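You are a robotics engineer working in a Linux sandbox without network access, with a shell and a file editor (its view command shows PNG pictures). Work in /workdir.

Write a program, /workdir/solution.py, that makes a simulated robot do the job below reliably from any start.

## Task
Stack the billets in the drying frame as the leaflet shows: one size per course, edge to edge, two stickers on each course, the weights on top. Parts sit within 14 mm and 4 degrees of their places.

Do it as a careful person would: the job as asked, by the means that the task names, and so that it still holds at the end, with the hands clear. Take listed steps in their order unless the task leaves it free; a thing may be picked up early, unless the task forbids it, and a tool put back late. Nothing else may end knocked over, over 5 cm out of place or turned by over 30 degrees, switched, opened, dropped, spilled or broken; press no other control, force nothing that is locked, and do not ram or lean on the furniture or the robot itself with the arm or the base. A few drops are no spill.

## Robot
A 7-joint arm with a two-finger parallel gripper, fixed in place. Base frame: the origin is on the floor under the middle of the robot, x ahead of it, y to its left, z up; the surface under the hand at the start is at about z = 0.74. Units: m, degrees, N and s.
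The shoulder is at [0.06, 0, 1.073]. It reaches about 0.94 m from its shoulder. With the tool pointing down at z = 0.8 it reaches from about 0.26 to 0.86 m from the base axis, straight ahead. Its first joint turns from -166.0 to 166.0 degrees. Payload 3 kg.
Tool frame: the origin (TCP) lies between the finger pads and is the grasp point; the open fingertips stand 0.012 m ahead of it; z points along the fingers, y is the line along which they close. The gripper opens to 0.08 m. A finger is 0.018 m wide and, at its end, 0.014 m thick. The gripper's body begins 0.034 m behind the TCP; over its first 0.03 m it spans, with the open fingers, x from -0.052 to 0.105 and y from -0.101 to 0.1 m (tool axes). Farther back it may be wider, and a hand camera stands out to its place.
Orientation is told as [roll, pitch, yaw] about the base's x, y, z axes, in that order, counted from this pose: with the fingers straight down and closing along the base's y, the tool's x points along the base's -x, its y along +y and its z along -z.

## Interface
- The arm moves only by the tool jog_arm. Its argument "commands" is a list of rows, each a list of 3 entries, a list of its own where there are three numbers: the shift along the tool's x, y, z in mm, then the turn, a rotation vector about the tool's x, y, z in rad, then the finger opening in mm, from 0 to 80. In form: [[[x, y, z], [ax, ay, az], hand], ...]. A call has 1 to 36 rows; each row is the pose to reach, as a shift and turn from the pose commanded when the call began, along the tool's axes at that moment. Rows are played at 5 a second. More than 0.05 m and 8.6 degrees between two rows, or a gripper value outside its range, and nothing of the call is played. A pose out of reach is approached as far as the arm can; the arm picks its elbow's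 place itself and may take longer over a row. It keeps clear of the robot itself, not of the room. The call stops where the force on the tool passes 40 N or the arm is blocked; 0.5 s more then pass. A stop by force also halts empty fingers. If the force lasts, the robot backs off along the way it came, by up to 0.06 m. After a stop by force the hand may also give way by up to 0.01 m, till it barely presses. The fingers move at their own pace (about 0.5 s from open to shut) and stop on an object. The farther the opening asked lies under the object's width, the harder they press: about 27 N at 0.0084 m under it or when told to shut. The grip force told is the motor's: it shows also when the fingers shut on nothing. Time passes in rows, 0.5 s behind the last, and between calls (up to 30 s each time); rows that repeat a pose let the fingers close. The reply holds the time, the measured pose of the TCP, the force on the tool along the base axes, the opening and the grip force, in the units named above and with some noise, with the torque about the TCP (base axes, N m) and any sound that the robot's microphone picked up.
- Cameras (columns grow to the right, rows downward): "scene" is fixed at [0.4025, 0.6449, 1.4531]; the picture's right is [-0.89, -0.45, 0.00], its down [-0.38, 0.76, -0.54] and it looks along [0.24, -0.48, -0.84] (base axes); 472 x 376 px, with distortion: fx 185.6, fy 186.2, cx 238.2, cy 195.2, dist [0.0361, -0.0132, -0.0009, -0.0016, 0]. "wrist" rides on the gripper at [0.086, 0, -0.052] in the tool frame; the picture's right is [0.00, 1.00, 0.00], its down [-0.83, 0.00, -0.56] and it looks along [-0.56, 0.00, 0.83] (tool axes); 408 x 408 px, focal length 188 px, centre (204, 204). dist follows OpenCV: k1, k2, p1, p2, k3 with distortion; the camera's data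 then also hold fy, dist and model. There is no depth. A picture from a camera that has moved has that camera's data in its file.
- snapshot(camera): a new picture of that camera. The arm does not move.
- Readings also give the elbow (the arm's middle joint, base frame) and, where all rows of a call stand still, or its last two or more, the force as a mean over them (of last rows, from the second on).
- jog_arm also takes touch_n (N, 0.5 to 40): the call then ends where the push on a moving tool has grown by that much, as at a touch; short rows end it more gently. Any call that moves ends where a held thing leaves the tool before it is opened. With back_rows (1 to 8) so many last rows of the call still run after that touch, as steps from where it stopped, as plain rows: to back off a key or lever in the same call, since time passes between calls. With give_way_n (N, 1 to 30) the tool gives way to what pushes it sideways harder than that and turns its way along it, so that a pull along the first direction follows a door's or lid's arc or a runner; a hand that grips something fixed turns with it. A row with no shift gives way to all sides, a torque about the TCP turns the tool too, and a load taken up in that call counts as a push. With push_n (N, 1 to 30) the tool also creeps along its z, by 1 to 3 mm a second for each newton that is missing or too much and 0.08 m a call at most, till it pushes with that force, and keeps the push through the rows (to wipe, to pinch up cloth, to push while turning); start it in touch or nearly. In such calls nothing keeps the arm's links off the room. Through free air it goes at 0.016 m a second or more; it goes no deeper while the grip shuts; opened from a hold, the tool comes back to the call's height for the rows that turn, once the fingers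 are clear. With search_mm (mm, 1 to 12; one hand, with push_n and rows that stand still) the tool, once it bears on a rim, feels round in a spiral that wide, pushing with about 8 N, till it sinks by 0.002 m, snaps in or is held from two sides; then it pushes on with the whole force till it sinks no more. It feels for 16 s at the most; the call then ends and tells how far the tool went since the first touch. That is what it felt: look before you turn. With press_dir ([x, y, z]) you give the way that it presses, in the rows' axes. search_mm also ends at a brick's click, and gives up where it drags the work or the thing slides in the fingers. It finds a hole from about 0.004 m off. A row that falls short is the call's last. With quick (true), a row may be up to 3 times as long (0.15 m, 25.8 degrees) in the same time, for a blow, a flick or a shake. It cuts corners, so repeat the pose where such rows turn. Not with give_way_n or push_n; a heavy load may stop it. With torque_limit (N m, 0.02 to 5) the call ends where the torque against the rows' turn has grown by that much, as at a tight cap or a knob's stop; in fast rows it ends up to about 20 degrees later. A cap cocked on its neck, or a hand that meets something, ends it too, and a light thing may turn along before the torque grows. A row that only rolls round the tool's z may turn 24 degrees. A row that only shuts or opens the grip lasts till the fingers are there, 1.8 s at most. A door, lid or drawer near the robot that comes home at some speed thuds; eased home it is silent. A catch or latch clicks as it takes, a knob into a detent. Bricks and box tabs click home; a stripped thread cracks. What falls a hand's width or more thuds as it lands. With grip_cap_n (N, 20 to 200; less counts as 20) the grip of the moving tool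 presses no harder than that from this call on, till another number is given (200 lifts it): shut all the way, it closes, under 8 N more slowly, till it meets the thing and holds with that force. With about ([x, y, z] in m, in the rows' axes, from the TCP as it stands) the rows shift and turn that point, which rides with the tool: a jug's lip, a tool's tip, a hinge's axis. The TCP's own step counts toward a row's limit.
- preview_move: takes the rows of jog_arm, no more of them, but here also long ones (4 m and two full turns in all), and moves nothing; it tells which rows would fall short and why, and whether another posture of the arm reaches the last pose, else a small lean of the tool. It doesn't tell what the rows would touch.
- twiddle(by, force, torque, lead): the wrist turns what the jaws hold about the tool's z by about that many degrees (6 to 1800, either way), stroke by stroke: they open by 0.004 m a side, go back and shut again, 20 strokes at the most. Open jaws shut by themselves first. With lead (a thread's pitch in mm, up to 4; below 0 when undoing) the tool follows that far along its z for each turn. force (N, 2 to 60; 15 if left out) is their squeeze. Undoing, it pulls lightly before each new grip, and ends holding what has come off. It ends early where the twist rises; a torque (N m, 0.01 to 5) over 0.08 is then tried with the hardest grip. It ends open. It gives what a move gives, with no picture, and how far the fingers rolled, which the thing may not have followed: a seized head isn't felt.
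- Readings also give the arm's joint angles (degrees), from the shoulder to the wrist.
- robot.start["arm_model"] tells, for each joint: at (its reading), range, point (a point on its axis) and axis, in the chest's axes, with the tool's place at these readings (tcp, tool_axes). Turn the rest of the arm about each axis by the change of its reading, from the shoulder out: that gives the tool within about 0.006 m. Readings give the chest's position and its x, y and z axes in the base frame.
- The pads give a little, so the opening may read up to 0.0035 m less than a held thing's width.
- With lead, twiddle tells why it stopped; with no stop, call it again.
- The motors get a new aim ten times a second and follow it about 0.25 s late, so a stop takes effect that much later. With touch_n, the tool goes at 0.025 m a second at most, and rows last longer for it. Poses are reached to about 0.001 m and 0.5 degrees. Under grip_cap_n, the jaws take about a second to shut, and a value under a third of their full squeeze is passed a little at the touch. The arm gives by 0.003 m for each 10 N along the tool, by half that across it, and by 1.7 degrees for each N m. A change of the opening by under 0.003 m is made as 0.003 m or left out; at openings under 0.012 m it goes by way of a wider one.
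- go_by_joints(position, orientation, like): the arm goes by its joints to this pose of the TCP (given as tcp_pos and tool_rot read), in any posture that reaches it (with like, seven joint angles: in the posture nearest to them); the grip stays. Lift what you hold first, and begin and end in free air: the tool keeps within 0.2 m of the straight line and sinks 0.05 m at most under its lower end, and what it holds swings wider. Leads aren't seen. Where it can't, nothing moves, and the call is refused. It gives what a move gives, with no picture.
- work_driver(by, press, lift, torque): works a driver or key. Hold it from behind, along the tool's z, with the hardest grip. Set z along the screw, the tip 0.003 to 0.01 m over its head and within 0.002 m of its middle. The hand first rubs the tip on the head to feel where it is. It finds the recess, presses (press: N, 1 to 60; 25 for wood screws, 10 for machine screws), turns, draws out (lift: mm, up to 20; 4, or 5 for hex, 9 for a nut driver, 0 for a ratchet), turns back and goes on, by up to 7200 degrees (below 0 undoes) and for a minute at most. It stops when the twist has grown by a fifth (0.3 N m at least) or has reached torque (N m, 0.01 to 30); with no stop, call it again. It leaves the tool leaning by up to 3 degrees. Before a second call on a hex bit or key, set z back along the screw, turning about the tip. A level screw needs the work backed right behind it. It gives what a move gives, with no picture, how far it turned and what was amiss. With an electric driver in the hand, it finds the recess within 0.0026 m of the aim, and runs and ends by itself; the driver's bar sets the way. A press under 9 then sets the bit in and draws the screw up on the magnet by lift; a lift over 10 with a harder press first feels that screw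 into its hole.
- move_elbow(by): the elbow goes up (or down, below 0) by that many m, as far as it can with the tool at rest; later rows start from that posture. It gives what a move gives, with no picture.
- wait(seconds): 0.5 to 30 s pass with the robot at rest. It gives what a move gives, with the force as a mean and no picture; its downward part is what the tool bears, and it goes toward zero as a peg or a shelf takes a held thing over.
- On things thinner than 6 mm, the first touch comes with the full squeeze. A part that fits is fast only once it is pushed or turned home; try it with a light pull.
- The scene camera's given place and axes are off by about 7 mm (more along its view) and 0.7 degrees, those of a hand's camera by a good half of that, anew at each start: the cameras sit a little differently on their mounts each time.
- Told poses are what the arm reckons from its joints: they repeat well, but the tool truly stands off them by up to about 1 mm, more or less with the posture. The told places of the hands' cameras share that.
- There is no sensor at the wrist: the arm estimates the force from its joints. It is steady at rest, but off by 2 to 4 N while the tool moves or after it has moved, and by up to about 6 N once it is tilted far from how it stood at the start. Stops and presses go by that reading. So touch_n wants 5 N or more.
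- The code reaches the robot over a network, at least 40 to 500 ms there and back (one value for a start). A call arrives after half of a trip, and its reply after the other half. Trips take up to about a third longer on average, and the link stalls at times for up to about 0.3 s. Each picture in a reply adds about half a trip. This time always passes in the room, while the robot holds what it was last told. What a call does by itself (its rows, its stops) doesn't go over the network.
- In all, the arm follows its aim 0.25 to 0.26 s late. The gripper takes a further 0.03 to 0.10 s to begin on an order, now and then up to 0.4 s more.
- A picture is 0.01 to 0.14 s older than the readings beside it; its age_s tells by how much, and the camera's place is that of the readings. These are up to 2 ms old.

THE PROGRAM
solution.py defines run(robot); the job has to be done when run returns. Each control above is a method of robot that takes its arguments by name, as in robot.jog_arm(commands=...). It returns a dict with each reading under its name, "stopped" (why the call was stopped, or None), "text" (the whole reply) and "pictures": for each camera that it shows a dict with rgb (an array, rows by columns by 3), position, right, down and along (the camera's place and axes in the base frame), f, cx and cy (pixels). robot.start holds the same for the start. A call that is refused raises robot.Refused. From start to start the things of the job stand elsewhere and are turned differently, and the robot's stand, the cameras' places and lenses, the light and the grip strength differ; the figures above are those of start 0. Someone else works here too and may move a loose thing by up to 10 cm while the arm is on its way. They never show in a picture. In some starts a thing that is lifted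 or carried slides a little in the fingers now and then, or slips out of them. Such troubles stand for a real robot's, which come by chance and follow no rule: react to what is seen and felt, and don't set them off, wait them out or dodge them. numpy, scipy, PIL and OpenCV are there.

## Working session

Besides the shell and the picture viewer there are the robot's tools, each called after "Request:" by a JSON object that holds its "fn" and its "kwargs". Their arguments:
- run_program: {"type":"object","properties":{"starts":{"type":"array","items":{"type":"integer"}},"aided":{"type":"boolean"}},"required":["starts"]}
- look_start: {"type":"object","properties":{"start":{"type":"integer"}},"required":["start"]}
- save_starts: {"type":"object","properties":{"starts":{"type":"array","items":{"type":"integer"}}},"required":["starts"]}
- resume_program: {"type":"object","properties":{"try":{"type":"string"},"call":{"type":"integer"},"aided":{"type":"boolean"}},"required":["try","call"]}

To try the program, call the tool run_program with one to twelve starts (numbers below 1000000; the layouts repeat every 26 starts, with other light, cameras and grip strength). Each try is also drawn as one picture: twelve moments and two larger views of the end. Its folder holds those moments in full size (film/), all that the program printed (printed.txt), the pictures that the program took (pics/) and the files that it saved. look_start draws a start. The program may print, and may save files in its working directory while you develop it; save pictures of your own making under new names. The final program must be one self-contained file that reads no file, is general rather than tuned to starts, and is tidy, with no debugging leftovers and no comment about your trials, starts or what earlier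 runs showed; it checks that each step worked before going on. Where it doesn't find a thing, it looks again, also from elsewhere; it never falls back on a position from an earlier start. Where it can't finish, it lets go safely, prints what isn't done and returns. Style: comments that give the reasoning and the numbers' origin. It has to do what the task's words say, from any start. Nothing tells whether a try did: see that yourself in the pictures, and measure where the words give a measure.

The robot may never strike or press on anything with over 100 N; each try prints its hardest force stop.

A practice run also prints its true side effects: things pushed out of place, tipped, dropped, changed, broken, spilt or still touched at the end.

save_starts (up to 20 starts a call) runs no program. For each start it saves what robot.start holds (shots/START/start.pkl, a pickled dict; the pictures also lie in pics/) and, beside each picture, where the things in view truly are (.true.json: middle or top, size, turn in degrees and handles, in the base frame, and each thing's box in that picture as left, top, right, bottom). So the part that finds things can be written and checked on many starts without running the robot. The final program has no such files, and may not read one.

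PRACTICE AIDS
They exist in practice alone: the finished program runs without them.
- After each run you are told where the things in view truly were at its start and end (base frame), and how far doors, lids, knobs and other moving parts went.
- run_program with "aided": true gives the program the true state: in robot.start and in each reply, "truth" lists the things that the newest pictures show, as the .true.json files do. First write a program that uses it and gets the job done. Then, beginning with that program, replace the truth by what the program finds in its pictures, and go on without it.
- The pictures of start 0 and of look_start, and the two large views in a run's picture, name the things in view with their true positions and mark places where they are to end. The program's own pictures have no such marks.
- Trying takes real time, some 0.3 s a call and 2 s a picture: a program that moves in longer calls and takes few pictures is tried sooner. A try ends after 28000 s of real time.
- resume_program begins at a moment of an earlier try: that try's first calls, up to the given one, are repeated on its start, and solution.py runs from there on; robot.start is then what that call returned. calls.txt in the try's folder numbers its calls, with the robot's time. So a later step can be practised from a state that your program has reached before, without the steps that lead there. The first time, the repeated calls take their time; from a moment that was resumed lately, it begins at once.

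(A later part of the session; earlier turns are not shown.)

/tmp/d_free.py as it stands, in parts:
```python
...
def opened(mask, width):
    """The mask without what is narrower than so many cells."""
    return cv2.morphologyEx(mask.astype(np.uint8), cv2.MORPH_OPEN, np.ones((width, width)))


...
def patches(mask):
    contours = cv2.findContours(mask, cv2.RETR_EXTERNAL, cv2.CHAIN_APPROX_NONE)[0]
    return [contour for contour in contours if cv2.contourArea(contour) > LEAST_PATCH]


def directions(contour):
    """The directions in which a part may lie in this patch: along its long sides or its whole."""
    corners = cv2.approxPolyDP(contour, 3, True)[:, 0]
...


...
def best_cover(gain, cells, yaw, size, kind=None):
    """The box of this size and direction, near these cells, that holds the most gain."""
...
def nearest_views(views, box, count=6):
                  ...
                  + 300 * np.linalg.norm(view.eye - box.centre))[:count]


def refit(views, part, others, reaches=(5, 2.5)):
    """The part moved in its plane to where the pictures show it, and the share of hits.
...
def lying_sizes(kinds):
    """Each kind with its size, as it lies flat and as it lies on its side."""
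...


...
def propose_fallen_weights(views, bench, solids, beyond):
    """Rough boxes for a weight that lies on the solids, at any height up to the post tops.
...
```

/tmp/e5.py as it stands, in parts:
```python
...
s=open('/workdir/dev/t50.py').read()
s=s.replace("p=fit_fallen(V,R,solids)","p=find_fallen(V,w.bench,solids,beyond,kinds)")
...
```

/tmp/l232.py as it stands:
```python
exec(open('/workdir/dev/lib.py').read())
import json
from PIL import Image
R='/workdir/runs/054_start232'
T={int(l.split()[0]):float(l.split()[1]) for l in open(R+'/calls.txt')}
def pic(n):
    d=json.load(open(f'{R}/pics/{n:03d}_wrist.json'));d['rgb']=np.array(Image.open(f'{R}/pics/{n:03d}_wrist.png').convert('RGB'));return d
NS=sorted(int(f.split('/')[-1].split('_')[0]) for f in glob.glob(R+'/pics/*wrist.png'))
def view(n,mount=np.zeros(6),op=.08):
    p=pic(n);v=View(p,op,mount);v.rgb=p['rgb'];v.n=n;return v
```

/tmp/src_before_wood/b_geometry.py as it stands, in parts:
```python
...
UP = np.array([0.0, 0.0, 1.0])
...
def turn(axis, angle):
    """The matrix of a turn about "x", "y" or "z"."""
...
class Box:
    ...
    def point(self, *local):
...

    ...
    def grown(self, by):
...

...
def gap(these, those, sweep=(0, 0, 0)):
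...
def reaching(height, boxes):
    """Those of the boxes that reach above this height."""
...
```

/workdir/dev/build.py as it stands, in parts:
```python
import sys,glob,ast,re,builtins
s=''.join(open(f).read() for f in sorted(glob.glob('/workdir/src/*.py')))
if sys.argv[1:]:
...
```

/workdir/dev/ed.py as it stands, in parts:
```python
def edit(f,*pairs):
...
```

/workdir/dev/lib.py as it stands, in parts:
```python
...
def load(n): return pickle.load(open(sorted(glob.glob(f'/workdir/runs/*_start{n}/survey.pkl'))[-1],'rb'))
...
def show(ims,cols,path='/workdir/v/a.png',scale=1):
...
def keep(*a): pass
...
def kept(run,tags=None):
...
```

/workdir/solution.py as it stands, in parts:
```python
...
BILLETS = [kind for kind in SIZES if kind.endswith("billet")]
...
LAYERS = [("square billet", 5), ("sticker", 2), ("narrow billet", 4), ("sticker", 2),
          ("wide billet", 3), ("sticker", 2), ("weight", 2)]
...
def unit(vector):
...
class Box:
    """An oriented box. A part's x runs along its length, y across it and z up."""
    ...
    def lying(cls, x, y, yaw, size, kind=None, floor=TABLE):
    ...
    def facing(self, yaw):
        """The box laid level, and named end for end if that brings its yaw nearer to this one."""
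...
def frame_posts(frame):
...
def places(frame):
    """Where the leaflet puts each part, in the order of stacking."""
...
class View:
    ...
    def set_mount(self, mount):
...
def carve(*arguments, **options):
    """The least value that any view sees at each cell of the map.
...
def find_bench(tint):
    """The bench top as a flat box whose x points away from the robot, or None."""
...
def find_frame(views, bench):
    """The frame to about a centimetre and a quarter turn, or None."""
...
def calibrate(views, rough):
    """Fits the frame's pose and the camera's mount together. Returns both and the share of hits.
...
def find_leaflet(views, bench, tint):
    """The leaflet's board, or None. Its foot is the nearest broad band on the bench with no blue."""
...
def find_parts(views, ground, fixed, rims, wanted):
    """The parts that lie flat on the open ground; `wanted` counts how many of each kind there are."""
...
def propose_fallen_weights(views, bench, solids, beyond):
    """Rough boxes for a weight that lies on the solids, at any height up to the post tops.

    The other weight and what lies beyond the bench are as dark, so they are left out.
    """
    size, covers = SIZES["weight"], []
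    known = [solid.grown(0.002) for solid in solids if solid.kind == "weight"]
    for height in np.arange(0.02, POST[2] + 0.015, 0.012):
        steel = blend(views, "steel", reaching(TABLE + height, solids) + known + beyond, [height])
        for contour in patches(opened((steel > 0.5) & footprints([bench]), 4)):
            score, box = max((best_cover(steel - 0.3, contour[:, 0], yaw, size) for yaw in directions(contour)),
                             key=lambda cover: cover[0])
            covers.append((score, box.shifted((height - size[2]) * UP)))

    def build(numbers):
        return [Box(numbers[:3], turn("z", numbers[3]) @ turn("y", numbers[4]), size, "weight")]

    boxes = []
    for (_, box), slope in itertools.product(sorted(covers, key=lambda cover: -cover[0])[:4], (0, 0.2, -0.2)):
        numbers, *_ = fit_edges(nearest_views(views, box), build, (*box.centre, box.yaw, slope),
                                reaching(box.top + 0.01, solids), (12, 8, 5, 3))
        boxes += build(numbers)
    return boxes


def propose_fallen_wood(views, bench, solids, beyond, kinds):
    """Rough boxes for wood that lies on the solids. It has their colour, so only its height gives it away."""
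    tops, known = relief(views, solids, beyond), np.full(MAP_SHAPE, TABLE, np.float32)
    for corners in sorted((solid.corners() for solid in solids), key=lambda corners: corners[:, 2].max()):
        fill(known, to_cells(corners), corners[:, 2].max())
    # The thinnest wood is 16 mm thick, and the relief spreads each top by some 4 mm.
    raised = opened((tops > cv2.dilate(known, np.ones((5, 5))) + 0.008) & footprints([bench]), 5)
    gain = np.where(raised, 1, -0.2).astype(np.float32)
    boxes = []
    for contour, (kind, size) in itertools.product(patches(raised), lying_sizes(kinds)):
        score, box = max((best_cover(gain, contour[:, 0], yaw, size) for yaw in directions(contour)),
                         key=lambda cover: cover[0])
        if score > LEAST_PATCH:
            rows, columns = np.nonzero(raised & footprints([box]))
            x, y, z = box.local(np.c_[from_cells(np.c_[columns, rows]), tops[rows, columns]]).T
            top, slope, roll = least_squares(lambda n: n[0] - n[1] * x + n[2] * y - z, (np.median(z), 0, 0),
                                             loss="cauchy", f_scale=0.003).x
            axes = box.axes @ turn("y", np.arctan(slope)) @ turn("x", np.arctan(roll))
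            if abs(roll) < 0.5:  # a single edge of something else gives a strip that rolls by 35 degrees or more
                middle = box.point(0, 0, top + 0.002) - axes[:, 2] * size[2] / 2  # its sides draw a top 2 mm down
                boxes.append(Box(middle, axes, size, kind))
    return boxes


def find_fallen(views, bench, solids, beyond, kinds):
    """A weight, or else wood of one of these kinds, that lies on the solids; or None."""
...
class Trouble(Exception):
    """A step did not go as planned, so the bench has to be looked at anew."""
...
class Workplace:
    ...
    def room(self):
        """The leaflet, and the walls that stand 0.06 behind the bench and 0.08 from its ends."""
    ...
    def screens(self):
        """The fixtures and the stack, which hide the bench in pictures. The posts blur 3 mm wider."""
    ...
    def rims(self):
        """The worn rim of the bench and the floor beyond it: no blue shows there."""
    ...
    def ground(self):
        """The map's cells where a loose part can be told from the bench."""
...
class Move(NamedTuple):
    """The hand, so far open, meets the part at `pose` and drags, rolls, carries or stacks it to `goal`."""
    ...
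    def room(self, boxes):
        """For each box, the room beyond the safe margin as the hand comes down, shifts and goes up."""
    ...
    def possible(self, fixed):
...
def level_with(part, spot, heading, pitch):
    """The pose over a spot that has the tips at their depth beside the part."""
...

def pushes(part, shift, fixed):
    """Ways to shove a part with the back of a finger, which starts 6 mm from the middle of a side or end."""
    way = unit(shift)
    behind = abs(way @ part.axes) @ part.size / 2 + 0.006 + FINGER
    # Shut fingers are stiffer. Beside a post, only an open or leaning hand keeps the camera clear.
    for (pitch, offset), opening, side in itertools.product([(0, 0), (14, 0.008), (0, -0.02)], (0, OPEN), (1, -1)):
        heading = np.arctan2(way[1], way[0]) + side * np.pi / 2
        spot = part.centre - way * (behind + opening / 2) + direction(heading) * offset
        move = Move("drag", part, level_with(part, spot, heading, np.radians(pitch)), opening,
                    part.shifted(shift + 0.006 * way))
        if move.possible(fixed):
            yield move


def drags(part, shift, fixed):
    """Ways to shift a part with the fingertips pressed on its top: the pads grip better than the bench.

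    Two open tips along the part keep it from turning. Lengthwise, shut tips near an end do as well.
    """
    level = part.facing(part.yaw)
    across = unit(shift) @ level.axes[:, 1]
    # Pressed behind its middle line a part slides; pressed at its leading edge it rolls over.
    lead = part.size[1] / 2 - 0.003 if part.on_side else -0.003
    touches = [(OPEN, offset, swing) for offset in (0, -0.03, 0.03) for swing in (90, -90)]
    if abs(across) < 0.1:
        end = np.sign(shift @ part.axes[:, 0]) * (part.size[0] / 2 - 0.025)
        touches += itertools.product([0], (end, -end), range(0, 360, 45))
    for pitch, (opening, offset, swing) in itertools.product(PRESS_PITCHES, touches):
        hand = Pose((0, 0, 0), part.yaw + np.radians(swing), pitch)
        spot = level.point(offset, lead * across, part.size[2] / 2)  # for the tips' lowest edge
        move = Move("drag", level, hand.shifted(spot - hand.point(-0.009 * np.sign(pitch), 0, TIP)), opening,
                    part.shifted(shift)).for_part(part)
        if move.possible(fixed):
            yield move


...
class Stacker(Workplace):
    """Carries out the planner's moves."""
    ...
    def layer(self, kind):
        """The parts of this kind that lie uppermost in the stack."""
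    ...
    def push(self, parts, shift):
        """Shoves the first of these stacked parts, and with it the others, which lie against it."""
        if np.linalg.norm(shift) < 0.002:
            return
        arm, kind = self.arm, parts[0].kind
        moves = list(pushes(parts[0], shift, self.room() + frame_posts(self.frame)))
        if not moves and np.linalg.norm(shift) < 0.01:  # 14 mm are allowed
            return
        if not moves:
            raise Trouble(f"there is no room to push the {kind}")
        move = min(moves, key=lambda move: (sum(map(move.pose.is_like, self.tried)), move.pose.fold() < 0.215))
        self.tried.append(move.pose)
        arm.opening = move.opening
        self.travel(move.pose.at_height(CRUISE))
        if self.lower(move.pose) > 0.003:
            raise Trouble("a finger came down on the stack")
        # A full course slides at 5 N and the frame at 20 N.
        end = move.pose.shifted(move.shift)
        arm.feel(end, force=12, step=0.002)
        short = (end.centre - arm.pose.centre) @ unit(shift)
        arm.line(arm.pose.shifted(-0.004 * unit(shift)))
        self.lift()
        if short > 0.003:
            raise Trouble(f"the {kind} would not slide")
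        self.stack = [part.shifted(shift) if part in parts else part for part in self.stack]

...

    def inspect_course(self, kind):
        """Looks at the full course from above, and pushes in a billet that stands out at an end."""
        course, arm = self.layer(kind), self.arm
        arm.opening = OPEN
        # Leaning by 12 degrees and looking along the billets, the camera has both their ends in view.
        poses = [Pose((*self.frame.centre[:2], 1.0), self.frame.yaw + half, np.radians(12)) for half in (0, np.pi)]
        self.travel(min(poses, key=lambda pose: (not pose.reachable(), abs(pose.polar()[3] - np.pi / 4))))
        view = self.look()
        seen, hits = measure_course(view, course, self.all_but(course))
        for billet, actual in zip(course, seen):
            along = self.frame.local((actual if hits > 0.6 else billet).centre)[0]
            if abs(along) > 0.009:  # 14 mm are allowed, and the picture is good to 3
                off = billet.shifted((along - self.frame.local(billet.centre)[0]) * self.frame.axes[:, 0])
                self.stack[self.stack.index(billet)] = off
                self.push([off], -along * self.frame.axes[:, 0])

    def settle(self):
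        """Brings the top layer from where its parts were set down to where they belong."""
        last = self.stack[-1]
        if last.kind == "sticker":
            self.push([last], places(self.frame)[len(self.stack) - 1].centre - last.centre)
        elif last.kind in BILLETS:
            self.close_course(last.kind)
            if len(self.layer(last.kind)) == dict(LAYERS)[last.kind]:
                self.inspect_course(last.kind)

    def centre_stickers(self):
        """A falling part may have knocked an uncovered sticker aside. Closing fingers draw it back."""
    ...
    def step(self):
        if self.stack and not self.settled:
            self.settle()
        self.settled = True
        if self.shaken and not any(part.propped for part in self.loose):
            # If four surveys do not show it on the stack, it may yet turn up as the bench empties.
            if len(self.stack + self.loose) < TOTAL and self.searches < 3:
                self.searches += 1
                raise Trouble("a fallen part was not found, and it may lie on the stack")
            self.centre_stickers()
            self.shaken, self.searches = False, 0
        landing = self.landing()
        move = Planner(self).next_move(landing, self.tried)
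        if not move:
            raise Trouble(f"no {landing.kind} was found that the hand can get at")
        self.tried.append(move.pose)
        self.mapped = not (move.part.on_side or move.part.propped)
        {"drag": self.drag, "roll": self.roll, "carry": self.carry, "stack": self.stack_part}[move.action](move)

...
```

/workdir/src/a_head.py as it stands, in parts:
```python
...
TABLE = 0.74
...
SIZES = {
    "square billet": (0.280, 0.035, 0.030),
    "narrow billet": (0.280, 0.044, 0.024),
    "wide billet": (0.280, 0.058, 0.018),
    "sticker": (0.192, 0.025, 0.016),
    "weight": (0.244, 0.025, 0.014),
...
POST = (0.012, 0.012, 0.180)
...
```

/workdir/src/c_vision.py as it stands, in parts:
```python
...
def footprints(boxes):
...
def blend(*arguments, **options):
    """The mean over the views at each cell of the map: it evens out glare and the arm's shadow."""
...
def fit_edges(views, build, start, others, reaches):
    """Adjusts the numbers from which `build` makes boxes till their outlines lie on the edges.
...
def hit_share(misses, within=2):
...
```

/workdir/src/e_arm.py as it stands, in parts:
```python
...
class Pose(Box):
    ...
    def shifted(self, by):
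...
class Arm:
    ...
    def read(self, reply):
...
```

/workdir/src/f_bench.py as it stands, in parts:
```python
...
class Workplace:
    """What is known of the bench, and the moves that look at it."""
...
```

```bash
cd /workdir && python - <<'E'
exec(open('/tmp/l232.py').read())
ims=[]
for n in (747,839,892,896,898,908,911,937):
    im=view(n).rgb[...,::-1].copy();cv2.putText(im,str(n),(5,20),0,.6,(0,255,255),2);ims.append(im)
show(ims,4,scale=0.95)
E
sed -n 836,848p runs/054_start232/calls.txt | tr '\n' ';'
```

```text
836 1839.9 s jog_arm;837 1840.2 s snapshot;838 1844.1 s jog_arm;839 1844.4 s snapshot;840 1849.6 s jog_arm;841 1849.8 s snapshot;842 1852.2 s jog_arm;843 1852.5 s snapshot;844 1854.8 s jog_arm;845 1855.1 s snapshot;846 1857.5 s jog_arm;847 1857.8 s snapshot;848 1860.1 s jog_arm;
```

View /workdir/v/a.png

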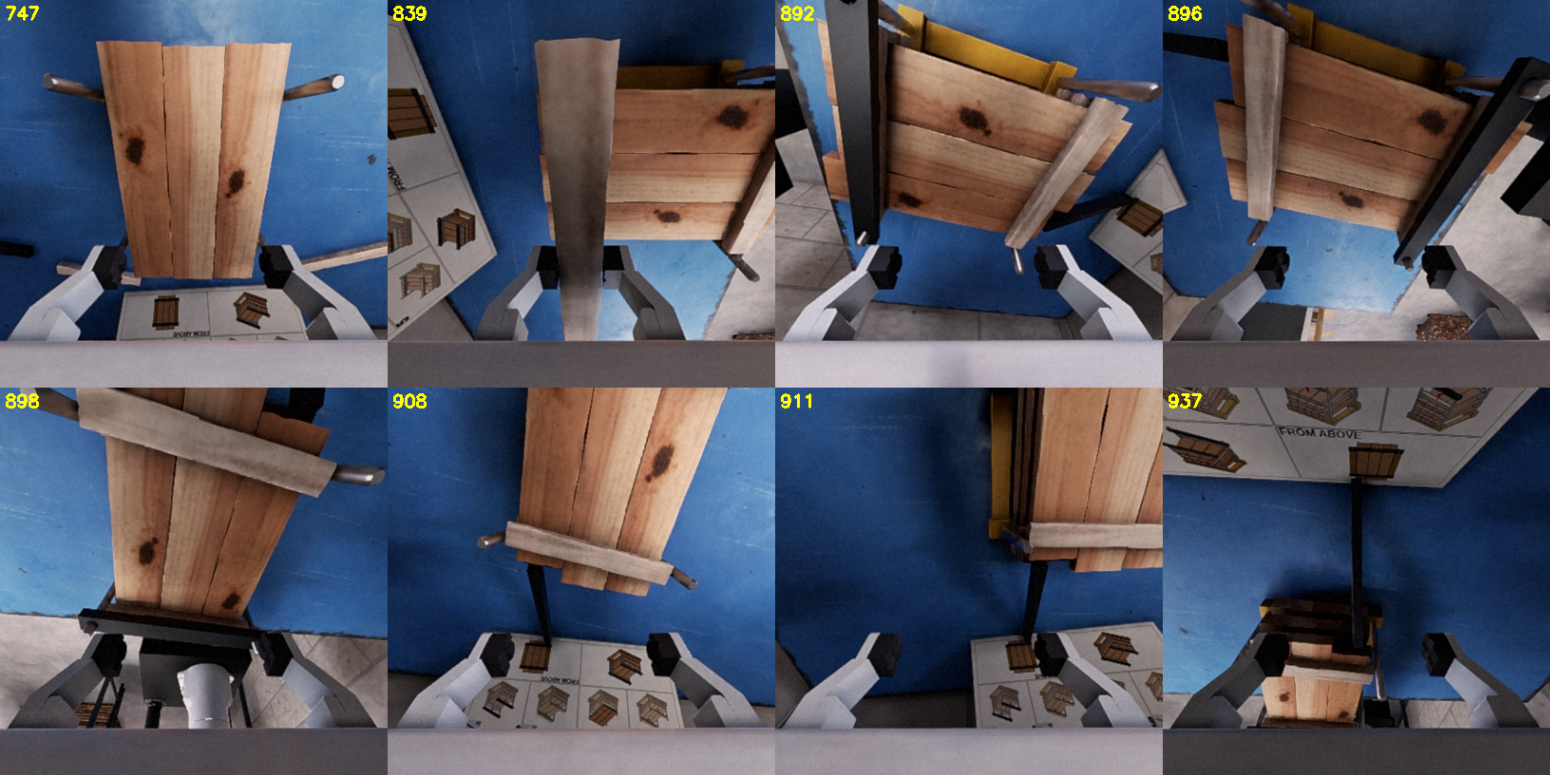

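```bash
cd /workdir && sed -n 622,690p solution.py && cat >> /tmp/l232.py <<'E'
import os
w=Stacker.__new__(Stacker)
if os.path.exists('/tmp/w232.pkl'):
    a=pickle.load(open('/tmp/w232.pkl','rb'));w.bench,w.leaflet,w.frame=[Box(*x) for x in a[:3]];w.mount=a[3]
else:
    vs=[view(n) for n in NS if n and T[n]<75 and view(n).tool.centre[2]>.995]
    w.bench=find_bench(carve(vs,'tint'));rough=find_frame(vs,w.bench)
    fr,w.mount,h=calibrate([v for v in vs if np.linalg.norm((v.eye-rough.centre)[:2])<.33],rough)
    for v in vs: v.set_mount(w.mount)
    t=carve(vs,'tint');w.bench=find_bench(t);w.leaflet=find_leaflet(vs,w.bench,t);w.frame=fr.facing(w.bench.yaw-np.pi/2)
    pickle.dump([(b.centre,b.axes,b.size) for b in (w.bench,w.leaflet,w.frame)]+[w.mount],open('/tmp/w232.pkl','wb'));print(h,w.frame.centre,w.frame.yaw)
P=places(w.frame);w.stack=P[:18]+[min(P[18:],key=lambda p:p.centre[0])];w.loose=[]
SURVEYS=[];cur=[]
for n in NS:
    if n>=880:
        v=view(n,w.mount)
        if v.tool.centre[2]<.995: print('locate pic',n);continue
        if cur and (T[n]-T[cur[-1].n]>12 ): SURVEYS.append(cur);cur=[]
        cur.append(v)
SURVEYS.append(cur)
def desc(b): return None if b is None else ((b.centre*1e3).round().tolist(),round(np.degrees(b.yaw)),round(np.degrees(np.arcsin(b.axes[2,0]))),round(np.degrees(np.arcsin(b.axes[2,1]))),b.size[1])
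E
python - <<'E'
exec(open('/tmp/l232.py').read())
print([ (s[0].n,len(s)) for s in SURVEYS], desc(w.stack[-1]), desc(P[18]))
for vs in SURVEYS:
    t=time.time()
    parts=find_parts(vs,w.ground(),w.screens(),w.rims(),Counter({'weight':1}))
    print(vs[0].n,[desc(p) for p in parts],desc(find_fallen(vs,w.bench,w.screens(),w.rims()+w.room(),['weight'])),round(time.time()-t))
E
```

```text
    return score, Box.lying(*from_cells(axes @ (corner + place)), yaw, size, kind)


def nearest_views(views, box, count=6):
    return sorted(views, key=lambda view: np.linalg.norm(view.project(box.centre) - (204, 150))
                  + 300 * np.linalg.norm(view.eye - box.centre))[:count]


def refit(views, part, others, reaches=(5, 2.5)):
    """The part moved in its plane to where the pictures show it, and the share of hits.

    A part that lies off along its length still shows its sides, so the ends in view have to show
    too. A weight's hole, 20 mm from its end, can pass for that end, hence the further tries.
    """
    def build(numbers):
        return [Box((*numbers[:2], part.centre[2]), turn("z", numbers[2]) @ part.axes, part.size, part.kind)]

    others = reaching(part.top, others) if part.propped else others
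    fits = []
    for along in (0, 0.018, -0.018):
        numbers, misses, ends = fit_edges(views, build, (*part.point(along, 0, 0)[:2], 0), others, reaches)
        end_hits = hit_share(misses[ends]) if ends.sum() > 2 else 0.5
        fits.append((build(numbers)[0], hit_share(misses) if end_hits > 0.4 else 0))
        if end_hits > 0.8 and fits[-1][1] > fits[0][1] - 0.05:
            return fits[-1]
    return fits[0]


def lying_sizes(kinds):
    """Each kind with its size, as it lies flat and as it lies on its side."""
    return [(kind, np.array(SIZES[kind])[order]) for kind in kinds for order in ([0, 1, 2], [0, 2, 1])]


def classify(views, rough, others):
    """The part that a rough box stands for, by its measured size. It may lie on its side."""
    numbers, *_ = fit_edges(views, lambda n: [Box.lying(*n[:3], n[3:])],
                            (*rough.centre[:2], rough.yaw, *rough.size), others, (6, 4, 2.5))
    # Widths are measured to 1 mm, heights to 2 mm and lengths, with an end hidden, to 10 mm. A part
    # seldom lies on its side, so that reading has to be better by 2.5 of these steps.
    poses = lying_sizes(kind for kind in SIZES if (kind == "weight") == (rough.kind == "weight"))
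    kind, size = min(poses, key=lambda pose: np.linalg.norm((numbers[3:] - pose[1]) / (0.01, 0.001, 0.002))
                     + 2.5 * (pose[1][2] > pose[1][1]))
    return Box.lying(*numbers[:3], size, kind)


def find_parts(views, ground, fixed, rims, wanted):
    """The parts that lie flat on the open ground; `wanted` counts how many of each kind there are."""
    tint = carve(views, "tint", fixed)
    # A shaded side is as dark as steel, so lightness is read at the lowest and at the highest tops.
    light = np.maximum(*(blend(views, "light", fixed, [height]) for height in (0.015, 0.028)))
    parts = []
    # A later round looks at what is left over, for the kinds that are still missing.
    for rounds_left in (3, 2, 1, 0):
        missing = wanted - Counter(part.kind for part in parts)
        if not missing:
            break
        rest = ground & ~footprints([part.grown(0.005) for part in parts])
        rough = propose_parts(tint, light, rest, missing) if rounds_left else propose_on_side(tint, rest)
        fits = []
        for box in rough:
            near, others = nearest_views(views, box), fixed + parts + [other for other in rough if other is not box]
            fits.append(refit(near, classify(near, box, others), others + rims, (3, 2.5)))
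        # Where a weight's outline cuts into something else, it does not lie flat.
        for part, hits in sorted(fits, key=lambda fit: (fit[0].kind == "weight", -fit[1])):
            lies_flat = part.kind != "weight" or gap([part], parts + fixed) > -0.006
            if hits > 0.7 and missing[part.kind] > 0 and lies_flat:
                parts.append(part)
                missing[part.kind] -= 1
    return partsTraceback (most recent call last):
  File "<stdin>", line 1, in <module>
  File "<string>", line 16, in <module>
KeyError: 1356
```

```bash
cd /workdir && sed -i "s/^    if n>=880:/    if n>=880 and n in T:/" /tmp/l232.py && cat > /tmp/t1.py <<'E'
exec(open('/tmp/l232.py').read())
print([ (s[0].n,len(s)) for s in SURVEYS], desc(w.stack[-1]), desc(P[18]))
for vs in SURVEYS:
    t=time.time()
    parts=find_parts(vs,w.ground(),w.screens(),w.rims(),Counter({'weight':1}))
    print(vs[0].n,[desc(p) for p in parts],desc(find_fallen(vs,w.bench,w.screens(),w.rims()+w.room(),['weight'])),round(time.time()-t))
E
python /tmp/t1.py; cat dev/regress.py | head -40; nproc
```

```text
exec(open('/workdir/dev/lib.py').read())
from multiprocessing import Pool
def case(a):
    if isinstance(a,int):
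        w=world(a);w.stack=[];V=[View(y['pic'],.08,w.mount) for y in load(a)];ref=w.loose
    else:
        t,(V,ref,stack),(frame,bench,leaflet,loose)=first(a[1]+1,kept(a[0],['resurvey']))[-1]
        w=Workplace.__new__(Workplace);w.frame,w.bench,w.leaflet,w.stack=frame,bench,leaflet,stack;ref=list(ref)+list(loose)
    fixed = [post.grown(0.003) for post in frame_posts(w.frame)] + frame_pieces(w.frame) + [w.leaflet] + w.stack
    wanted = Counter(part.kind for part in places(w.frame)[len(w.stack):])
    P=find_parts(V,w.ground()&~footprints(w.stack),fixed,w.rims(),wanted);got=Counter(p.kind for p in P)
    far=[(p.kind,p.centre[:2].round(3)) for p in P if min([np.linalg.norm(p.centre-q.centre) for q in ref]+[1])>.005]
    return (a,dict(wanted-got),dict(got-wanted),far)
if __name__=='__main__':
    C=list(range(26))+[('019_start1',k) for k in (0,1,3)]+[('019_start7',0),('019_start10',0),('018_start0',0)]+[(d.split('/')[-1],k) for d in sorted(glob.glob('/workdir/runs/029_*')+glob.glob('/workdir/runs/03[36]_*')) for k,_ in enumerate(kept(d.split('/')[-1],['resurvey']))]
    with Pool(2) as p:
        for r in p.imap(case,C[int(sys.argv[1]) if len(sys.argv)>1 else 0:]):
            if any(r[1:]): print(r)
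2
Traceback (most recent call last):
  File "/tmp/t1.py", line 1, in <module>
    exec(open('/tmp/l232.py').read())
    ~~~~^^^^^^^^^^^^^^^^^^^^^^^^^^^^^
  File "<string>", line 16, in <module>
KeyError: 1356
```

```bash
cd /workdir && sed -i "s/if n and T\[n\]<75/if n and T.get(n,999)<75/" /tmp/l232.py && python /tmp/t1.py
```

```text
0.9128171763175016 [0.56333859 0.10103218 0.74      ] -0.06834700836930474
locate pic 937
locate pic 1116
locate pic 1305
[(880, 28), (940, 27), (995, 28), (1053, 30), (1119, 25), (1172, 32), (1246, 25), (1297, 28)] ([464.0, 108.0, 897.0], 86, 0, 0, np.float64(0.025)) ([464.0, 108.0, 897.0], 86, 0, 0, np.float64(0.025))
880 [] ([830.0, 33.0, 790.0], -177, 25, 0, np.float64(0.025)) 13
940 [] None 14
995 [] None 14
1053 [] ([828.0, 33.0, 796.0], -175, 20, 0, np.float64(0.025)) 16
1119 [] None 14
1172 [] None 15
1246 [] ([856.0, 29.0, 770.0], -178, 28, 0, np.float64(0.025)) 11
1297 [] None 12
```

```bash
cd /workdir && cat dev/ed.py | head -20; grep -l "def propose_fallen_weights" src/*.py; cat > /tmp/t2.py <<'E'
exec(open('/tmp/l232.py').read())
from multiprocessing import Pool
def covers_of(views, bench, solids, beyond):
    size, covers = SIZES["weight"], []
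    known = [solid.grown(0.002) for solid in solids if solid.kind == "weight"]
    for height in np.arange(0.02, POST[2] + 0.015, 0.012):
        steel = blend(views, "steel", reaching(TABLE + height, solids) + known + beyond, [height])
        for contour in patches(opened((steel > 0.5) & footprints([bench]), 4)):
            score, box = max((best_cover(steel - 0.3, contour[:, 0], yaw, size) for yaw in directions(contour)),
                             key=lambda cover: cover[0])
            covers.append((score, box.shifted((height - size[2]) * UP)))
    return sorted(covers,key=lambda c:-c[0])
def case(k):
    views=SURVEYS[k];solids=w.screens();out=[f'--- {views[0].n}']
    C=covers_of(views,w.bench,solids,w.rims()+w.room())
    out+=[str([(round(s),desc(b)[:2]) for s,b in C[:5]])];res=[];t=time.time()
    for (_,box),slope,(kind,size) in itertools.product(C[:2],(.45,-.45),lying_sizes(['weight'])):
        def build(n):
            axes=turn('z',n[2])@turn('y',n[3]);return [Box((n[0],n[1],TABLE+abs(axes[2])@size/2),axes,size,'weight')]
        b0=build((0,0,box.yaw,slope))[0]
        c=box.point((box.centre[2]-b0.centre[2])/np.tan(slope),0,0)
        n,m,e=fit_edges(nearest_views(views,box),build,(*c[:2],box.yaw,slope),reaching(b0.top+.01,solids),(12,8,5,3))
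        b=build(n)[0];p,h=refit(nearest_views(views,b),b,solids,(3,2.5));res.append((round(h,2),round(hit_share(m),2),int(e.sum()),round(hit_share(m[e]),2),desc(p)))
    return '\n'.join(out+[str(r).replace('np.float64','') for r in sorted(res,key=lambda r:-r[1])[:3]]+[str(round(time.time()-t))])
with Pool(2) as p:
    for r in p.imap(case,range(8)): print(r)
E
OMP_NUM_THREADS=1 timeout 300 python /tmp/t2.py | grep -v locate
```

```text
def edit(f,*pairs):
    f='/workdir/src/'+f;s=open(f).read()
    for a,b in pairs:
        if isinstance(a,tuple): a=s[s.index(a[0]):s.index(a[1],s.index(a[0])) if a[1] else None]
        assert s.count(a)==1,(s.count(a),a)
        s=s.replace(a,b)
    open(f,'w').write(s)
src/d_find.py
--- 880
[(-32, ([701.0, 24.0, 813.0], 4)), (-43, ([836.0, 32.0, 801.0], 180))]
((1.0), (1.0), 0, (0.0), ([797.0, 29.0, 805.0], 4, -26, 0, (0.014)))
((1.0), (1.0), 0, (0.0), ([797.0, 29.0, 805.0], -176, 26, 0, (0.014)))
(0, (0.68), 10, (0.3), ([839.0, 33.0, 791.0], -175, 22, 0, (0.025)))
3
--- 940
[(-7, ([707.0, 15.0, 801.0], -172)), (-11, ([699.0, 20.0, 813.0], 6))]
((0.49), (0.51), 9, (0.67), ([702.0, 21.0, 798.0], 4, 22, 0, (0.014)))
((0.47), (0.48), 9, (0.67), ([721.0, 21.0, 801.0], -175, -24, 0, (0.014)))
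(0, (0.46), 21, (0.43), ([710.0, 26.0, 802.0], 7, -27, 0, (0.025)))
4
--- 995
[(-41, ([844.0, 28.0, 801.0], 180))]
((1.0), (1.0), 0, (0.0), ([796.0, 29.0, 805.0], -176, 26, 0, (0.014)))
((0.66), (0.66), 0, (0.0), ([812.0, 30.0, 798.0], -175, 25, 0, (0.025)))
(0, (0.31), 12, (0.33), ([740.0, 18.0, 775.0], -169, -13, 0, (0.025)))
1
--- 1053
[(-9, ([702.0, 29.0, 813.0], 178)), (-17, ([834.0, 30.0, 801.0], 180))]
((1.0), (1.0), 0, (0.0), ([795.0, 29.0, 805.0], -176, 26, 0, (0.014)))
((1.0), (1.0), 0, (0.0), ([795.0, 29.0, 805.0], -176, 26, 0, (0.014)))
((0.66), (0.69), 0, (0.0), ([808.0, 32.0, 801.0], -177, 27, 0, (0.025)))
4
--- 1119
[(-35, ([842.0, 28.0, 801.0], 180)), (-37, ([836.0, 26.0, 813.0], 180))]
((1.0), (1.0), 0, (0.0), ([795.0, 29.0, 805.0], -176, 26, 0, (0.014)))
((0.72), (0.72), 0, (0.0), ([812.0, 30.0, 798.0], -176, 25, 0, (0.025)))
((1.0), (0.66), 0, (0.0), ([793.0, 29.0, 806.0], -176, 27, 0, (0.014)))
3
--- 1172
[(-17, ([701.0, 20.0, 813.0], 6)), (-43, ([838.0, 30.0, 801.0], 180))]
((0.96), (0.94), 0, (0.0), ([797.0, 30.0, 805.0], 4, -26, 0, (0.014)))
((0.96), (0.93), 0, (0.0), ([798.0, 30.0, 804.0], -176, 26, 0, (0.014)))
(0, (0.58), 12, (0.42), ([847.0, 31.0, 790.0], -176, 21, 0, (0.025)))
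3
--- 1246
[(-8, ([699.0, 19.0, 813.0], 6)), (-30, ([836.0, 28.0, 801.0], 180))]
((0.91), (0.93), 0, (0.0), ([797.0, 30.0, 805.0], -176, 26, 0, (0.014)))
((0.66), (0.67), 5, (0.6), ([835.0, 36.0, 791.0], -173, 21, 0, (0.025)))
((0.44), (0.49), 9, (0.67), ([704.0, 21.0, 793.0], 4, 20, 0, (0.014)))
4
--- 1297
[(-25, ([838.0, 28.0, 801.0], 180)), (-30, ([836.0, 26.0, 813.0], 180))]
((1.0), (1.0), 0, (0.0), ([796.0, 29.0, 805.0], -176, 26, 0, (0.014)))
((1.0), (1.0), 0, (0.0), ([796.0, 29.0, 805.0], -176, 26, 0, (0.014)))
((1.0), (1.0), 0, (0.0), ([796.0, 29.0, 805.0], -176, 26, 0, (0.014)))
3
```

```bash
cd /workdir && cp -r src /tmp/src_v2 && grep -l -E "^def pushes|def inspect_course" src/*.py && python - <<'E'
import glob,os
exec(open('/workdir/dev/ed.py').read())
def where(t): return next(os.path.basename(f) for f in sorted(glob.glob('/workdir/src/*.py')) if t in open(f).read())
edit('d_find.py',
('''    """Rough boxes for a weight that lies on the solids, at any height up to the post tops.
''','''    """Rough boxes for a weight that lies on the solids, at any height up to the post tops, or leans on them.
'''),
(('''    def build(numbers):
        return [Box(numbers[:3], turn("z", numbers[3]) @ turn("y", numbers[4]), size, "weight")]''','''def propose_fallen_wood'''),
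'''    def lying(numbers):
        return [Box(numbers[:3], turn("z", numbers[3]) @ turn("y", numbers[4]), size, "weight")]

    def leaning(size, numbers):
        """With one end on the bench the slope gives the height, which holds the box where no end shows."""
        axes = turn("z", numbers[2]) @ turn("y", numbers[3])
        return [Box((*numbers[:2], TABLE + abs(axes[2]) @ size / 2), axes, size, "weight")]

    def fitted(box, build, start):
        numbers, *_ = fit_edges(nearest_views(views, box), build, start, reaching(box.top + 0.01, solids),
                                (12, 8, 5, 3))
        return build(numbers)[0]

    best = [box for _, box in sorted(covers, key=lambda cover: -cover[0])[:4]]
    boxes = [fitted(box, lying, (*box.centre, box.yaw, slope)) for box in best for slope in (0, 0.2, -0.2)]
    # From the bench to the upper courses a weight rises by about 0.45. A cover shows where it passes that height.
    for box, slope, (_, sides) in itertools.product(best, (0.45, -0.45), lying_sizes(["weight"])):
        build = functools.partial(leaning, sides)
        along = (box.centre[2] - build((0, 0, 0, slope))[0].centre[2]) / np.tan(slope)
        boxes.append(fitted(box, build, (*box.point(along, 0, 0)[:2], box.yaw, slope)))
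    return boxes


'''))
edit(where('def pushes('),
('def drags(part, shift, fixed):','''def nudges(part, shift, fixed):
    """Ways to shove a part with the narrow side of the shut fingers, which lies 9.5 mm from their middle.

    The hand's long body then lies across the way and leans back, clear of what is stacked on the part.
    """
    way = unit(shift)
    spot = part.centre - way * (abs(way @ part.axes) @ part.size / 2 + 0.006 + 0.0095)
    for swing, pitch in np.radians([(0, -7), (180, 22)]):
        pose = level_with(part, spot, np.arctan2(way[1], way[0]) + swing, pitch)
        move = Move("drag", part, pose, 0, part.shifted(shift + 0.006 * way))
        if move.possible(fixed):
            yield move


def drags(part, shift, fixed):'''))
edit(where('def inspect_course'),
('''        moves = list(pushes(parts[0], shift, self.room() + frame_posts(self.frame)))
''','''        fixed = self.room() + frame_posts(self.frame) + [part for part in self.stack if part.centre[2] > parts[0].top]
        moves = list(pushes(parts[0], shift, fixed))
'''),
('''        if not moves:
            raise Trouble(f"there is no room to push''','''        moves = moves or list(nudges(parts[0], shift, fixed))
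        if not moves:
            raise Trouble(f"there is no room to push'''),
('''    def inspect_course(self, kind):
        """Looks at the full course from above, and pushes in a billet that stands out at an end."""
        course, arm = self.layer(kind), self.arm
''','''    def inspect_course(self):
        """Looks at the top course from above, once it is full, and pushes in a billet that stands out at an end."""
        kind = next((part.kind for part in self.stack[::-1] if part.kind in BILLETS), None)
        course, arm = [part for part in self.stack if part.kind == kind], self.arm
        if not course or len(course) < dict(LAYERS)[kind]:
            return
'''),
('''            if len(self.layer(last.kind)) == dict(LAYERS)[last.kind]:
                self.inspect_course(last.kind)
''','''            self.inspect_course()
'''),
('''            self.centre_stickers()
''','''            self.inspect_course()
            self.centre_stickers()
'''))
E
diff -r /tmp/src_v2 src | grep -c '^[<>]'; sed -n '/^def measure_course/,/^# ---/p' solution.py; sed -n '/def next_move/,/def hardship/p' solution.py; sed -n '/    def inspect_course/,/    def settle/p' src/*.py
```

```text
src/g_plan.py
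src/h_work.py
57
def measure_course(view, course, others):
    """The billets of the top course as they lie, by the course's outline, and the share of hits."""
    def build(numbers):
        return [Box((x, y, billet.centre[2]), turn("z", yaw), billet.size, billet.kind)
                for billet, (x, y, yaw) in zip(course, numbers.reshape(-1, 3))]

    start = np.ravel([(*billet.centre[:2], billet.yaw) for billet in course])
    # A wide search finds an end that stands far out, but may catch on other edges: it has to fit better.
    close, wide = (fit_edges([view], build, start, others, (reach, 5, 3)) for reach in (10, 28))
    numbers, misses, _ = wide if hit_share(wide[1]) > hit_share(close[1]) + 0.02 else close
    return build(numbers), hit_share(misses)


# ---------------------------------------------------------------------------------- the arm
    def next_move(self, landing, tried):
        """Rescues what the next part of the stack would hem in, else fetches that part.

        A move that has been tried may well fail again, so it is made only where no other serves.
        """
        loose = sorted(self.place.loose, key=lambda part: np.linalg.norm(part.centre - SHOULDER))
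        after = self.fixed(len(self.place.stack) + 1)
        hemmed = [part for part in loose if not any(grips(part, self.at_end))]
        fallen = [part for part in loose if part.on_side or part.propped]
        urgent = fallen + [part for part in hemmed
                           if self.hardship(part, after) > min(self.hardship(part, self.now), 2)]
        wanted = sorted((part for part in loose if part.kind == landing.kind and part not in fallen),
                        key=lambda part: (part not in urgent, part not in hemmed))
        planners = (Planner(self.place, tried), self)
        for part, planner in itertools.product(urgent, planners):
            if part in wanted[:1]:
                move = planner.fetch([part], landing)
            else:
                rolls = part.on_side and not part.propped
                move = rolls and planner.roll(part, self.others(part)) or planner.put_aside(part)
            if move:
                return move
        return next(filter(None, (planner.fetch(wanted, landing) for planner in planners)), None)

    def hardship(self, part, fixed):
    def inspect_course(self):
        """Looks at the top course from above, once it is full, and pushes in a billet that stands out at an end."""
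        kind = next((part.kind for part in self.stack[::-1] if part.kind in BILLETS), None)
        course, arm = [part for part in self.stack if part.kind == kind], self.arm
        if not course or len(course) < dict(LAYERS)[kind]:
            return
        arm.opening = OPEN
        # Leaning by 12 degrees and looking along the billets, the camera has both their ends in view.
        poses = [Pose((*self.frame.centre[:2], 1.0), self.frame.yaw + half, np.radians(12)) for half in (0, np.pi)]
        self.travel(min(poses, key=lambda pose: (not pose.reachable(), abs(pose.polar()[3] - np.pi / 4))))
        view = self.look()
        seen, hits = measure_course(view, course, self.all_but(course))
        keep("course", view, course[0], self.stack); note(" course", hits, [np.round(b.local(a.centre)[:2] * 1e3).astype(int) for a, b in zip(seen, course)]); true(course)  # DEV
        for billet, actual in zip(course, seen):
            along = self.frame.local((actual if hits > 0.6 else billet).centre)[0]
            if abs(along) > 0.009:  # 14 mm are allowed, and the picture is good to 3
                off = billet.shifted((along - self.frame.local(billet.centre)[0]) * self.frame.axes[:, 0])
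                self.stack[self.stack.index(billet)] = off
                self.push([off], -along * self.frame.axes[:, 0])

    def settle(self):
```

```bash
cd /workdir && cat > /tmp/t3.py <<'E'
exec(open('/workdir/dev/lib.py').read())
from multiprocessing import Pool
def desc(b): return None if b is None else ((b.centre*1e3).round().tolist(),round(np.degrees(b.yaw)),round(np.degrees(np.arcsin(b.axes[2,0]))),float(b.size[1]))
def case(run):
    out=[]
    for t,a,(frame,bench,leaflet,loose) in kept(run,['missing']):
        views,missing,stack=a[0],a[1],a[2]
        if 'weight' not in missing: continue
        w=Workplace.__new__(Workplace);w.frame,w.bench,w.leaflet,w.stack,w.loose=frame,bench,leaflet,stack,loose
        solids=w.screens()+[p for p in loose]
        rough=propose_fallen_weights(views,bench,solids,w.rims()+w.room());n=len(rough)*3//7
        fits=[refit(nearest_views(views,b),b,solids,(3,2.5)) for b in rough]
        A=max(fits[:n],key=lambda f:f[1],default=(None,0));B=max(fits[n:],key=lambda f:f[1],default=(None,0))
        out.append(f'{run} {len(stack)} lying {A[1]:.2f} {desc(A[0])} | leaning {B[1]:.2f} {desc(B[0])} gap {gap([B[0]],solids) if B[0] else 0:.3f}')
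        if len(out)==2: break
    return '\n'.join(out)
runs=[f.split('/')[-2] for f in sorted(glob.glob('/workdir/runs/0[345]*/keep.pkl'))][::-1]
with Pool(2) as p:
    for r in p.imap(case,runs):
        if r: print(r,flush=True)
E
OMP_NUM_THREADS=1 timeout 400 python /tmp/t3.py
```

```text
(no output)
```

```bash
cd /workdir && grep -n 'keep(' src/*.py | cut -c1-170; python - <<'E'
exec(open('/workdir/dev/lib.py').read())
for f in sorted(glob.glob('/workdir/runs/0[345]*/keep.pkl')):
    h=open(f,'rb');out=[]
    while True:
        try: t,a,w=pickle.load(h)
        except Exception: break
        if t in('missing','fallen'): out.append((t,len(a[2]) if len(a)>2 and isinstance(a[2],list) else '?',[x[4] for x in a[1] if isinstance(x,tuple)].count('weight') if isinstance(a[1],list) else a[1]))
    if out: print(f.split('/')[-2],out[:4])
E
```

```text
src/f_bench.py:187:        if missing: keep("missing", views, self.loose, self.stack)  # DEV
src/h_work.py:90:        keep("locate", view, move.part, others)  # DEV
src/h_work.py:239:        keep("course", view, course[0], self.stack); note(" course", hits, [np.round(b.local(a.centre)[:2] * 1e3).astype(int) for a, b in zip(seen, cour
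src/h_work.py:281:        keep("held", view, arm.carried(arm.pose)[0], self.stack); true(arm.carried(arm.pose))  # DEV
src/h_work.py:337:        if landing.kind not in BILLETS: keep("placed", self.look(), landing, self.stack); true([landing])  # DEV
047_start0 [('missing', 9, 2), ('missing', 11, 2), ('missing', 11, 2), ('missing', 11, 2)]
047_start13 [('missing', 7, 2), ('missing', 7, 2), ('missing', 12, 2), ('missing', 12, 2)]
047_start21 [('missing', 3, 2), ('missing', 8, 2), ('missing', 11, 2), ('missing', 11, 2)]
047_start24 [('missing', 2, 2), ('missing', 3, 2)]
047_start3 [('missing', 6, 2), ('missing', 6, 2), ('missing', 6, 2), ('missing', 6, 2)]
047_start9 [('missing', 5, 2), ('missing', 5, 2), ('missing', 5, 2), ('missing', 5, 2)]
048_start24 [('missing', 3, 2)]
049_start24 [('missing', 3, 2)]
050_start1 [('missing', 13, 2), ('missing', 15, 2)]
050_start14 [('missing', 12, 2), ('missing', 14, 2), ('missing', 17, 2)]
050_start17 [('missing', 5, 2), ('missing', 5, 2), ('missing', 13, 2), ('missing', 15, 2)]
050_start22 [('missing', 3, 2), ('missing', 14, 2), ('missing', 17, 2)]
050_start5 [('missing', 5, 2), ('missing', 14, 2)]
050_start8 [('missing', 4, 2), ('missing', 4, 2), ('missing', 4, 2), ('missing', 4, 2)]
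```

```bash
cd /workdir && python - <<'E'
exec(open('/workdir/dev/lib.py').read())
for f in sorted(glob.glob('/workdir/runs/*/keep.pkl')):
    h=open(f,'rb');out=[];k=Counter()
    while True:
        try: t,a,w=pickle.load(h)
        except Exception: break
        k[t]+=1
        if t in('resurvey','fallen','lost','survey') and len(a)>2:
            B=[x for x in a[1]+a[2] if isinstance(x,tuple) and x[0]=='box' and x[4]=='weight']
            L=[x for x in a[1] if isinstance(x,tuple) and x[0]=='box' and x[4]=='weight' and x[1][2]>.76]
            if len(B)<2 or L: out.append((t,k[t]-1,len(a[2]),len(B),len(L)))
    if out: print(f.split('/')[-2],out[:5])
E
```

```text
018_start0 [('resurvey', 0, 4, 1, 0), ('resurvey', 1, 4, 1, 0)]
019_start1 [('resurvey', 1, 4, 1, 0), ('resurvey', 2, 4, 1, 0), ('resurvey', 3, 4, 1, 0), ('resurvey', 4, 4, 1, 0), ('resurvey', 5, 4, 1, 0)]
022_start0 [('resurvey', 1, 18, 1, 0), ('resurvey', 2, 19, 1, 0)]
022_start1 [('resurvey', 0, 10, 1, 0)]
029_start4 [('resurvey', 0, 19, 1, 0)]
033_start32 [('resurvey', 0, 0, 1, 0), ('resurvey', 1, 0, 1, 0)]
033_start34 [('resurvey', 0, 18, 1, 0)]
033_start35 [('resurvey', 1, 2, 1, 0), ('resurvey', 6, 18, 1, 0), ('resurvey', 7, 18, 1, 0)]
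033_start37 [('resurvey', 0, 18, 1, 0)]
033_start42 [('resurvey', 0, 0, 0, 0), ('resurvey', 2, 18, 1, 0)]
036_start52 [('resurvey', 1, 19, 1, 0), ('resurvey', 2, 19, 1, 0), ('resurvey', 3, 19, 1, 0), ('resurvey', 4, 19, 1, 0)]
037_start0 [('resurvey', 0, 0, 1, 0), ('resurvey', 1, 0, 1, 0), ('resurvey', 2, 0, 1, 0)]
037_start1 [('resurvey', 0, 0, 1, 0), ('resurvey', 1, 0, 0, 0), ('resurvey', 2, 0, 0, 0)]
037_start14 [('resurvey', 0, 0, 1, 0), ('resurvey', 1, 0, 0, 0), ('resurvey', 2, 0, 0, 0)]
037_start20 [('resurvey', 1, 0, 1, 0), ('resurvey', 2, 0, 0, 0)]
037_start3 [('resurvey', 0, 0, 1, 0), ('resurvey', 1, 0, 0, 0)]
037_start5 [('resurvey', 0, 0, 1, 0), ('resurvey', 1, 0, 0, 0)]
037_start8 [('resurvey', 0, 0, 1, 0), ('resurvey', 1, 0, 0, 0)]
037_start9 [('resurvey', 0, 0, 1, 0), ('resurvey', 1, 0, 0, 0)]
038_start1 [('resurvey', 0, 1, 1, 0), ('resurvey', 1, 18, 1, 0)]
038_start11 [('resurvey', 0, 18, 1, 0), ('resurvey', 2, 18, 1, 0), ('resurvey', 3, 19, 2, 1), ('resurvey', 4, 19, 2, 1), ('resurvey', 5, 19, 2, 1)]
038_start14 [('resurvey', 1, 18, 1, 0), ('resurvey', 3, 18, 2, 1), ('resurvey', 4, 18, 1, 0), ('resurvey', 5, 18, 1, 0), ('resurvey', 6, 19, 2, 1)]
038_start20 [('resurvey', 0, 18, 1, 0), ('resurvey', 1, 18, 1, 0), ('resurvey', 2, 18, 2, 1), ('resurvey', 4, 18, 1, 0), ('resurvey', 5, 18, 1, 0)]
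038_start3 [('resurvey', 0, 4, 1, 0), ('resurvey', 1, 18, 1, 0), ('resurvey', 2, 19, 2, 1), ('resurvey', 3, 19, 2, 1), ('resurvey', 4, 19, 2, 1)]
038_start5 [('resurvey', 0, 2, 1, 0), ('resurvey', 1, 19, 1, 0)]
038_start8 [('resurvey', 0, 1, 1, 0), ('resurvey', 1, 1, 1, 0), ('resurvey', 2, 2, 0, 0), ('resurvey', 3, 2, 0, 0), ('resurvey', 4, 5, 1, 0)]
038_start9 [('resurvey', 0, 1, 1, 0), ('resurvey', 5, 18, 1, 0), ('resurvey', 6, 19, 2, 1), ('resurvey', 7, 19, 2, 1), ('resurvey', 8, 19, 2, 1)]
039_start0 [('resurvey', 0, 2, 1, 0), ('resurvey', 1, 2, 1, 0), ('resurvey', 2, 10, 0, 0), ('resurvey', 3, 10, 0, 0), ('resurvey', 4, 18, 0, 0)]
039_start11 [('resurvey', 0, 4, 1, 0), ('resurvey', 1, 4, 1, 0), ('resurvey', 2, 4, 1, 0), ('resurvey', 3, 18, 1, 0), ('resurvey', 4, 18, 2, 1)]
039_start17 [('resurvey', 0, 18, 1, 0), ('resurvey', 2, 18, 1, 0)]
039_start20 [('resurvey', 0, 0, 1, 0), ('resurvey', 1, 2, 1, 0)]
039_start24 [('resurvey', 0, 0, 1, 0), ('resurvey', 1, 4, 1, 0), ('resurvey', 2, 18, 1, 0), ('resurvey', 3, 18, 1, 0), ('resurvey', 4, 18, 1, 0)]
039_start3 [('resurvey', 0, 18, 1, 0), ('resurvey', 1, 18, 2, 1), ('resurvey', 2, 18, 2, 1), ('resurvey', 4, 19, 1, 0)]
039_start8 [('resurvey', 0, 1, 1, 0), ('resurvey', 1, 15, 1, 0), ('resurvey', 2, 18, 1, 0), ('resurvey', 3, 19, 1, 0), ('resurvey', 4, 19, 1, 0)]
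039_start9 [('resurvey', 1, 10, 1, 0), ('resurvey', 2, 10, 1, 0), ('resurvey', 7, 18, 1, 0), ('resurvey', 9, 18, 2, 1)]
041_start0 [('resurvey', 0, 2, 1, 0), ('resurvey', 2, 18, 1, 0), ('resurvey', 3, 18, 1, 0)]
041_start10 [('resurvey', 0, 2, 1, 0), ('resurvey', 3, 19, 1, 0), ('resurvey', 4, 19, 1, 0), ('resurvey', 5, 19, 1, 0), ('resurvey', 6, 19, 1, 0)]
041_start13 [('resurvey', 0, 18, 1, 0), ('resurvey', 2, 18, 1, 0), ('resurvey', 3, 18, 0, 0), ('resurvey', 4, 18, 0, 0), ('resurvey', 5, 18, 0, 0)]
041_start16 [('resurvey', 2, 19, 1, 0)]
041_start21 [('resurvey', 1, 0, 1, 0), ('resurvey', 2, 5, 1, 0), ('resurvey', 3, 5, 1, 0), ('resurvey', 4, 5, 1, 0), ('resurvey', 5, 5, 1, 0)]
041_start22 [('resurvey', 0, 2, 1, 0), ('resurvey', 1, 18, 1, 0), ('resurvey', 2, 18, 1, 0), ('resurvey', 3, 18, 1, 0), ('resurvey', 4, 18, 1, 0)]
041_start24 [('resurvey', 0, 2, 1, 0)]
041_start9 [('resurvey', 0, 1, 1, 0), ('resurvey', 1, 1, 1, 0), ('resurvey', 5, 19, 1, 0)]
043_start119 [('resurvey', 0, 18, 1, 0), ('resurvey', 1, 18, 1, 0)]
043_start123 [('resurvey', 0, 18, 1, 0), ('resurvey', 1, 18, 1, 0)]
```

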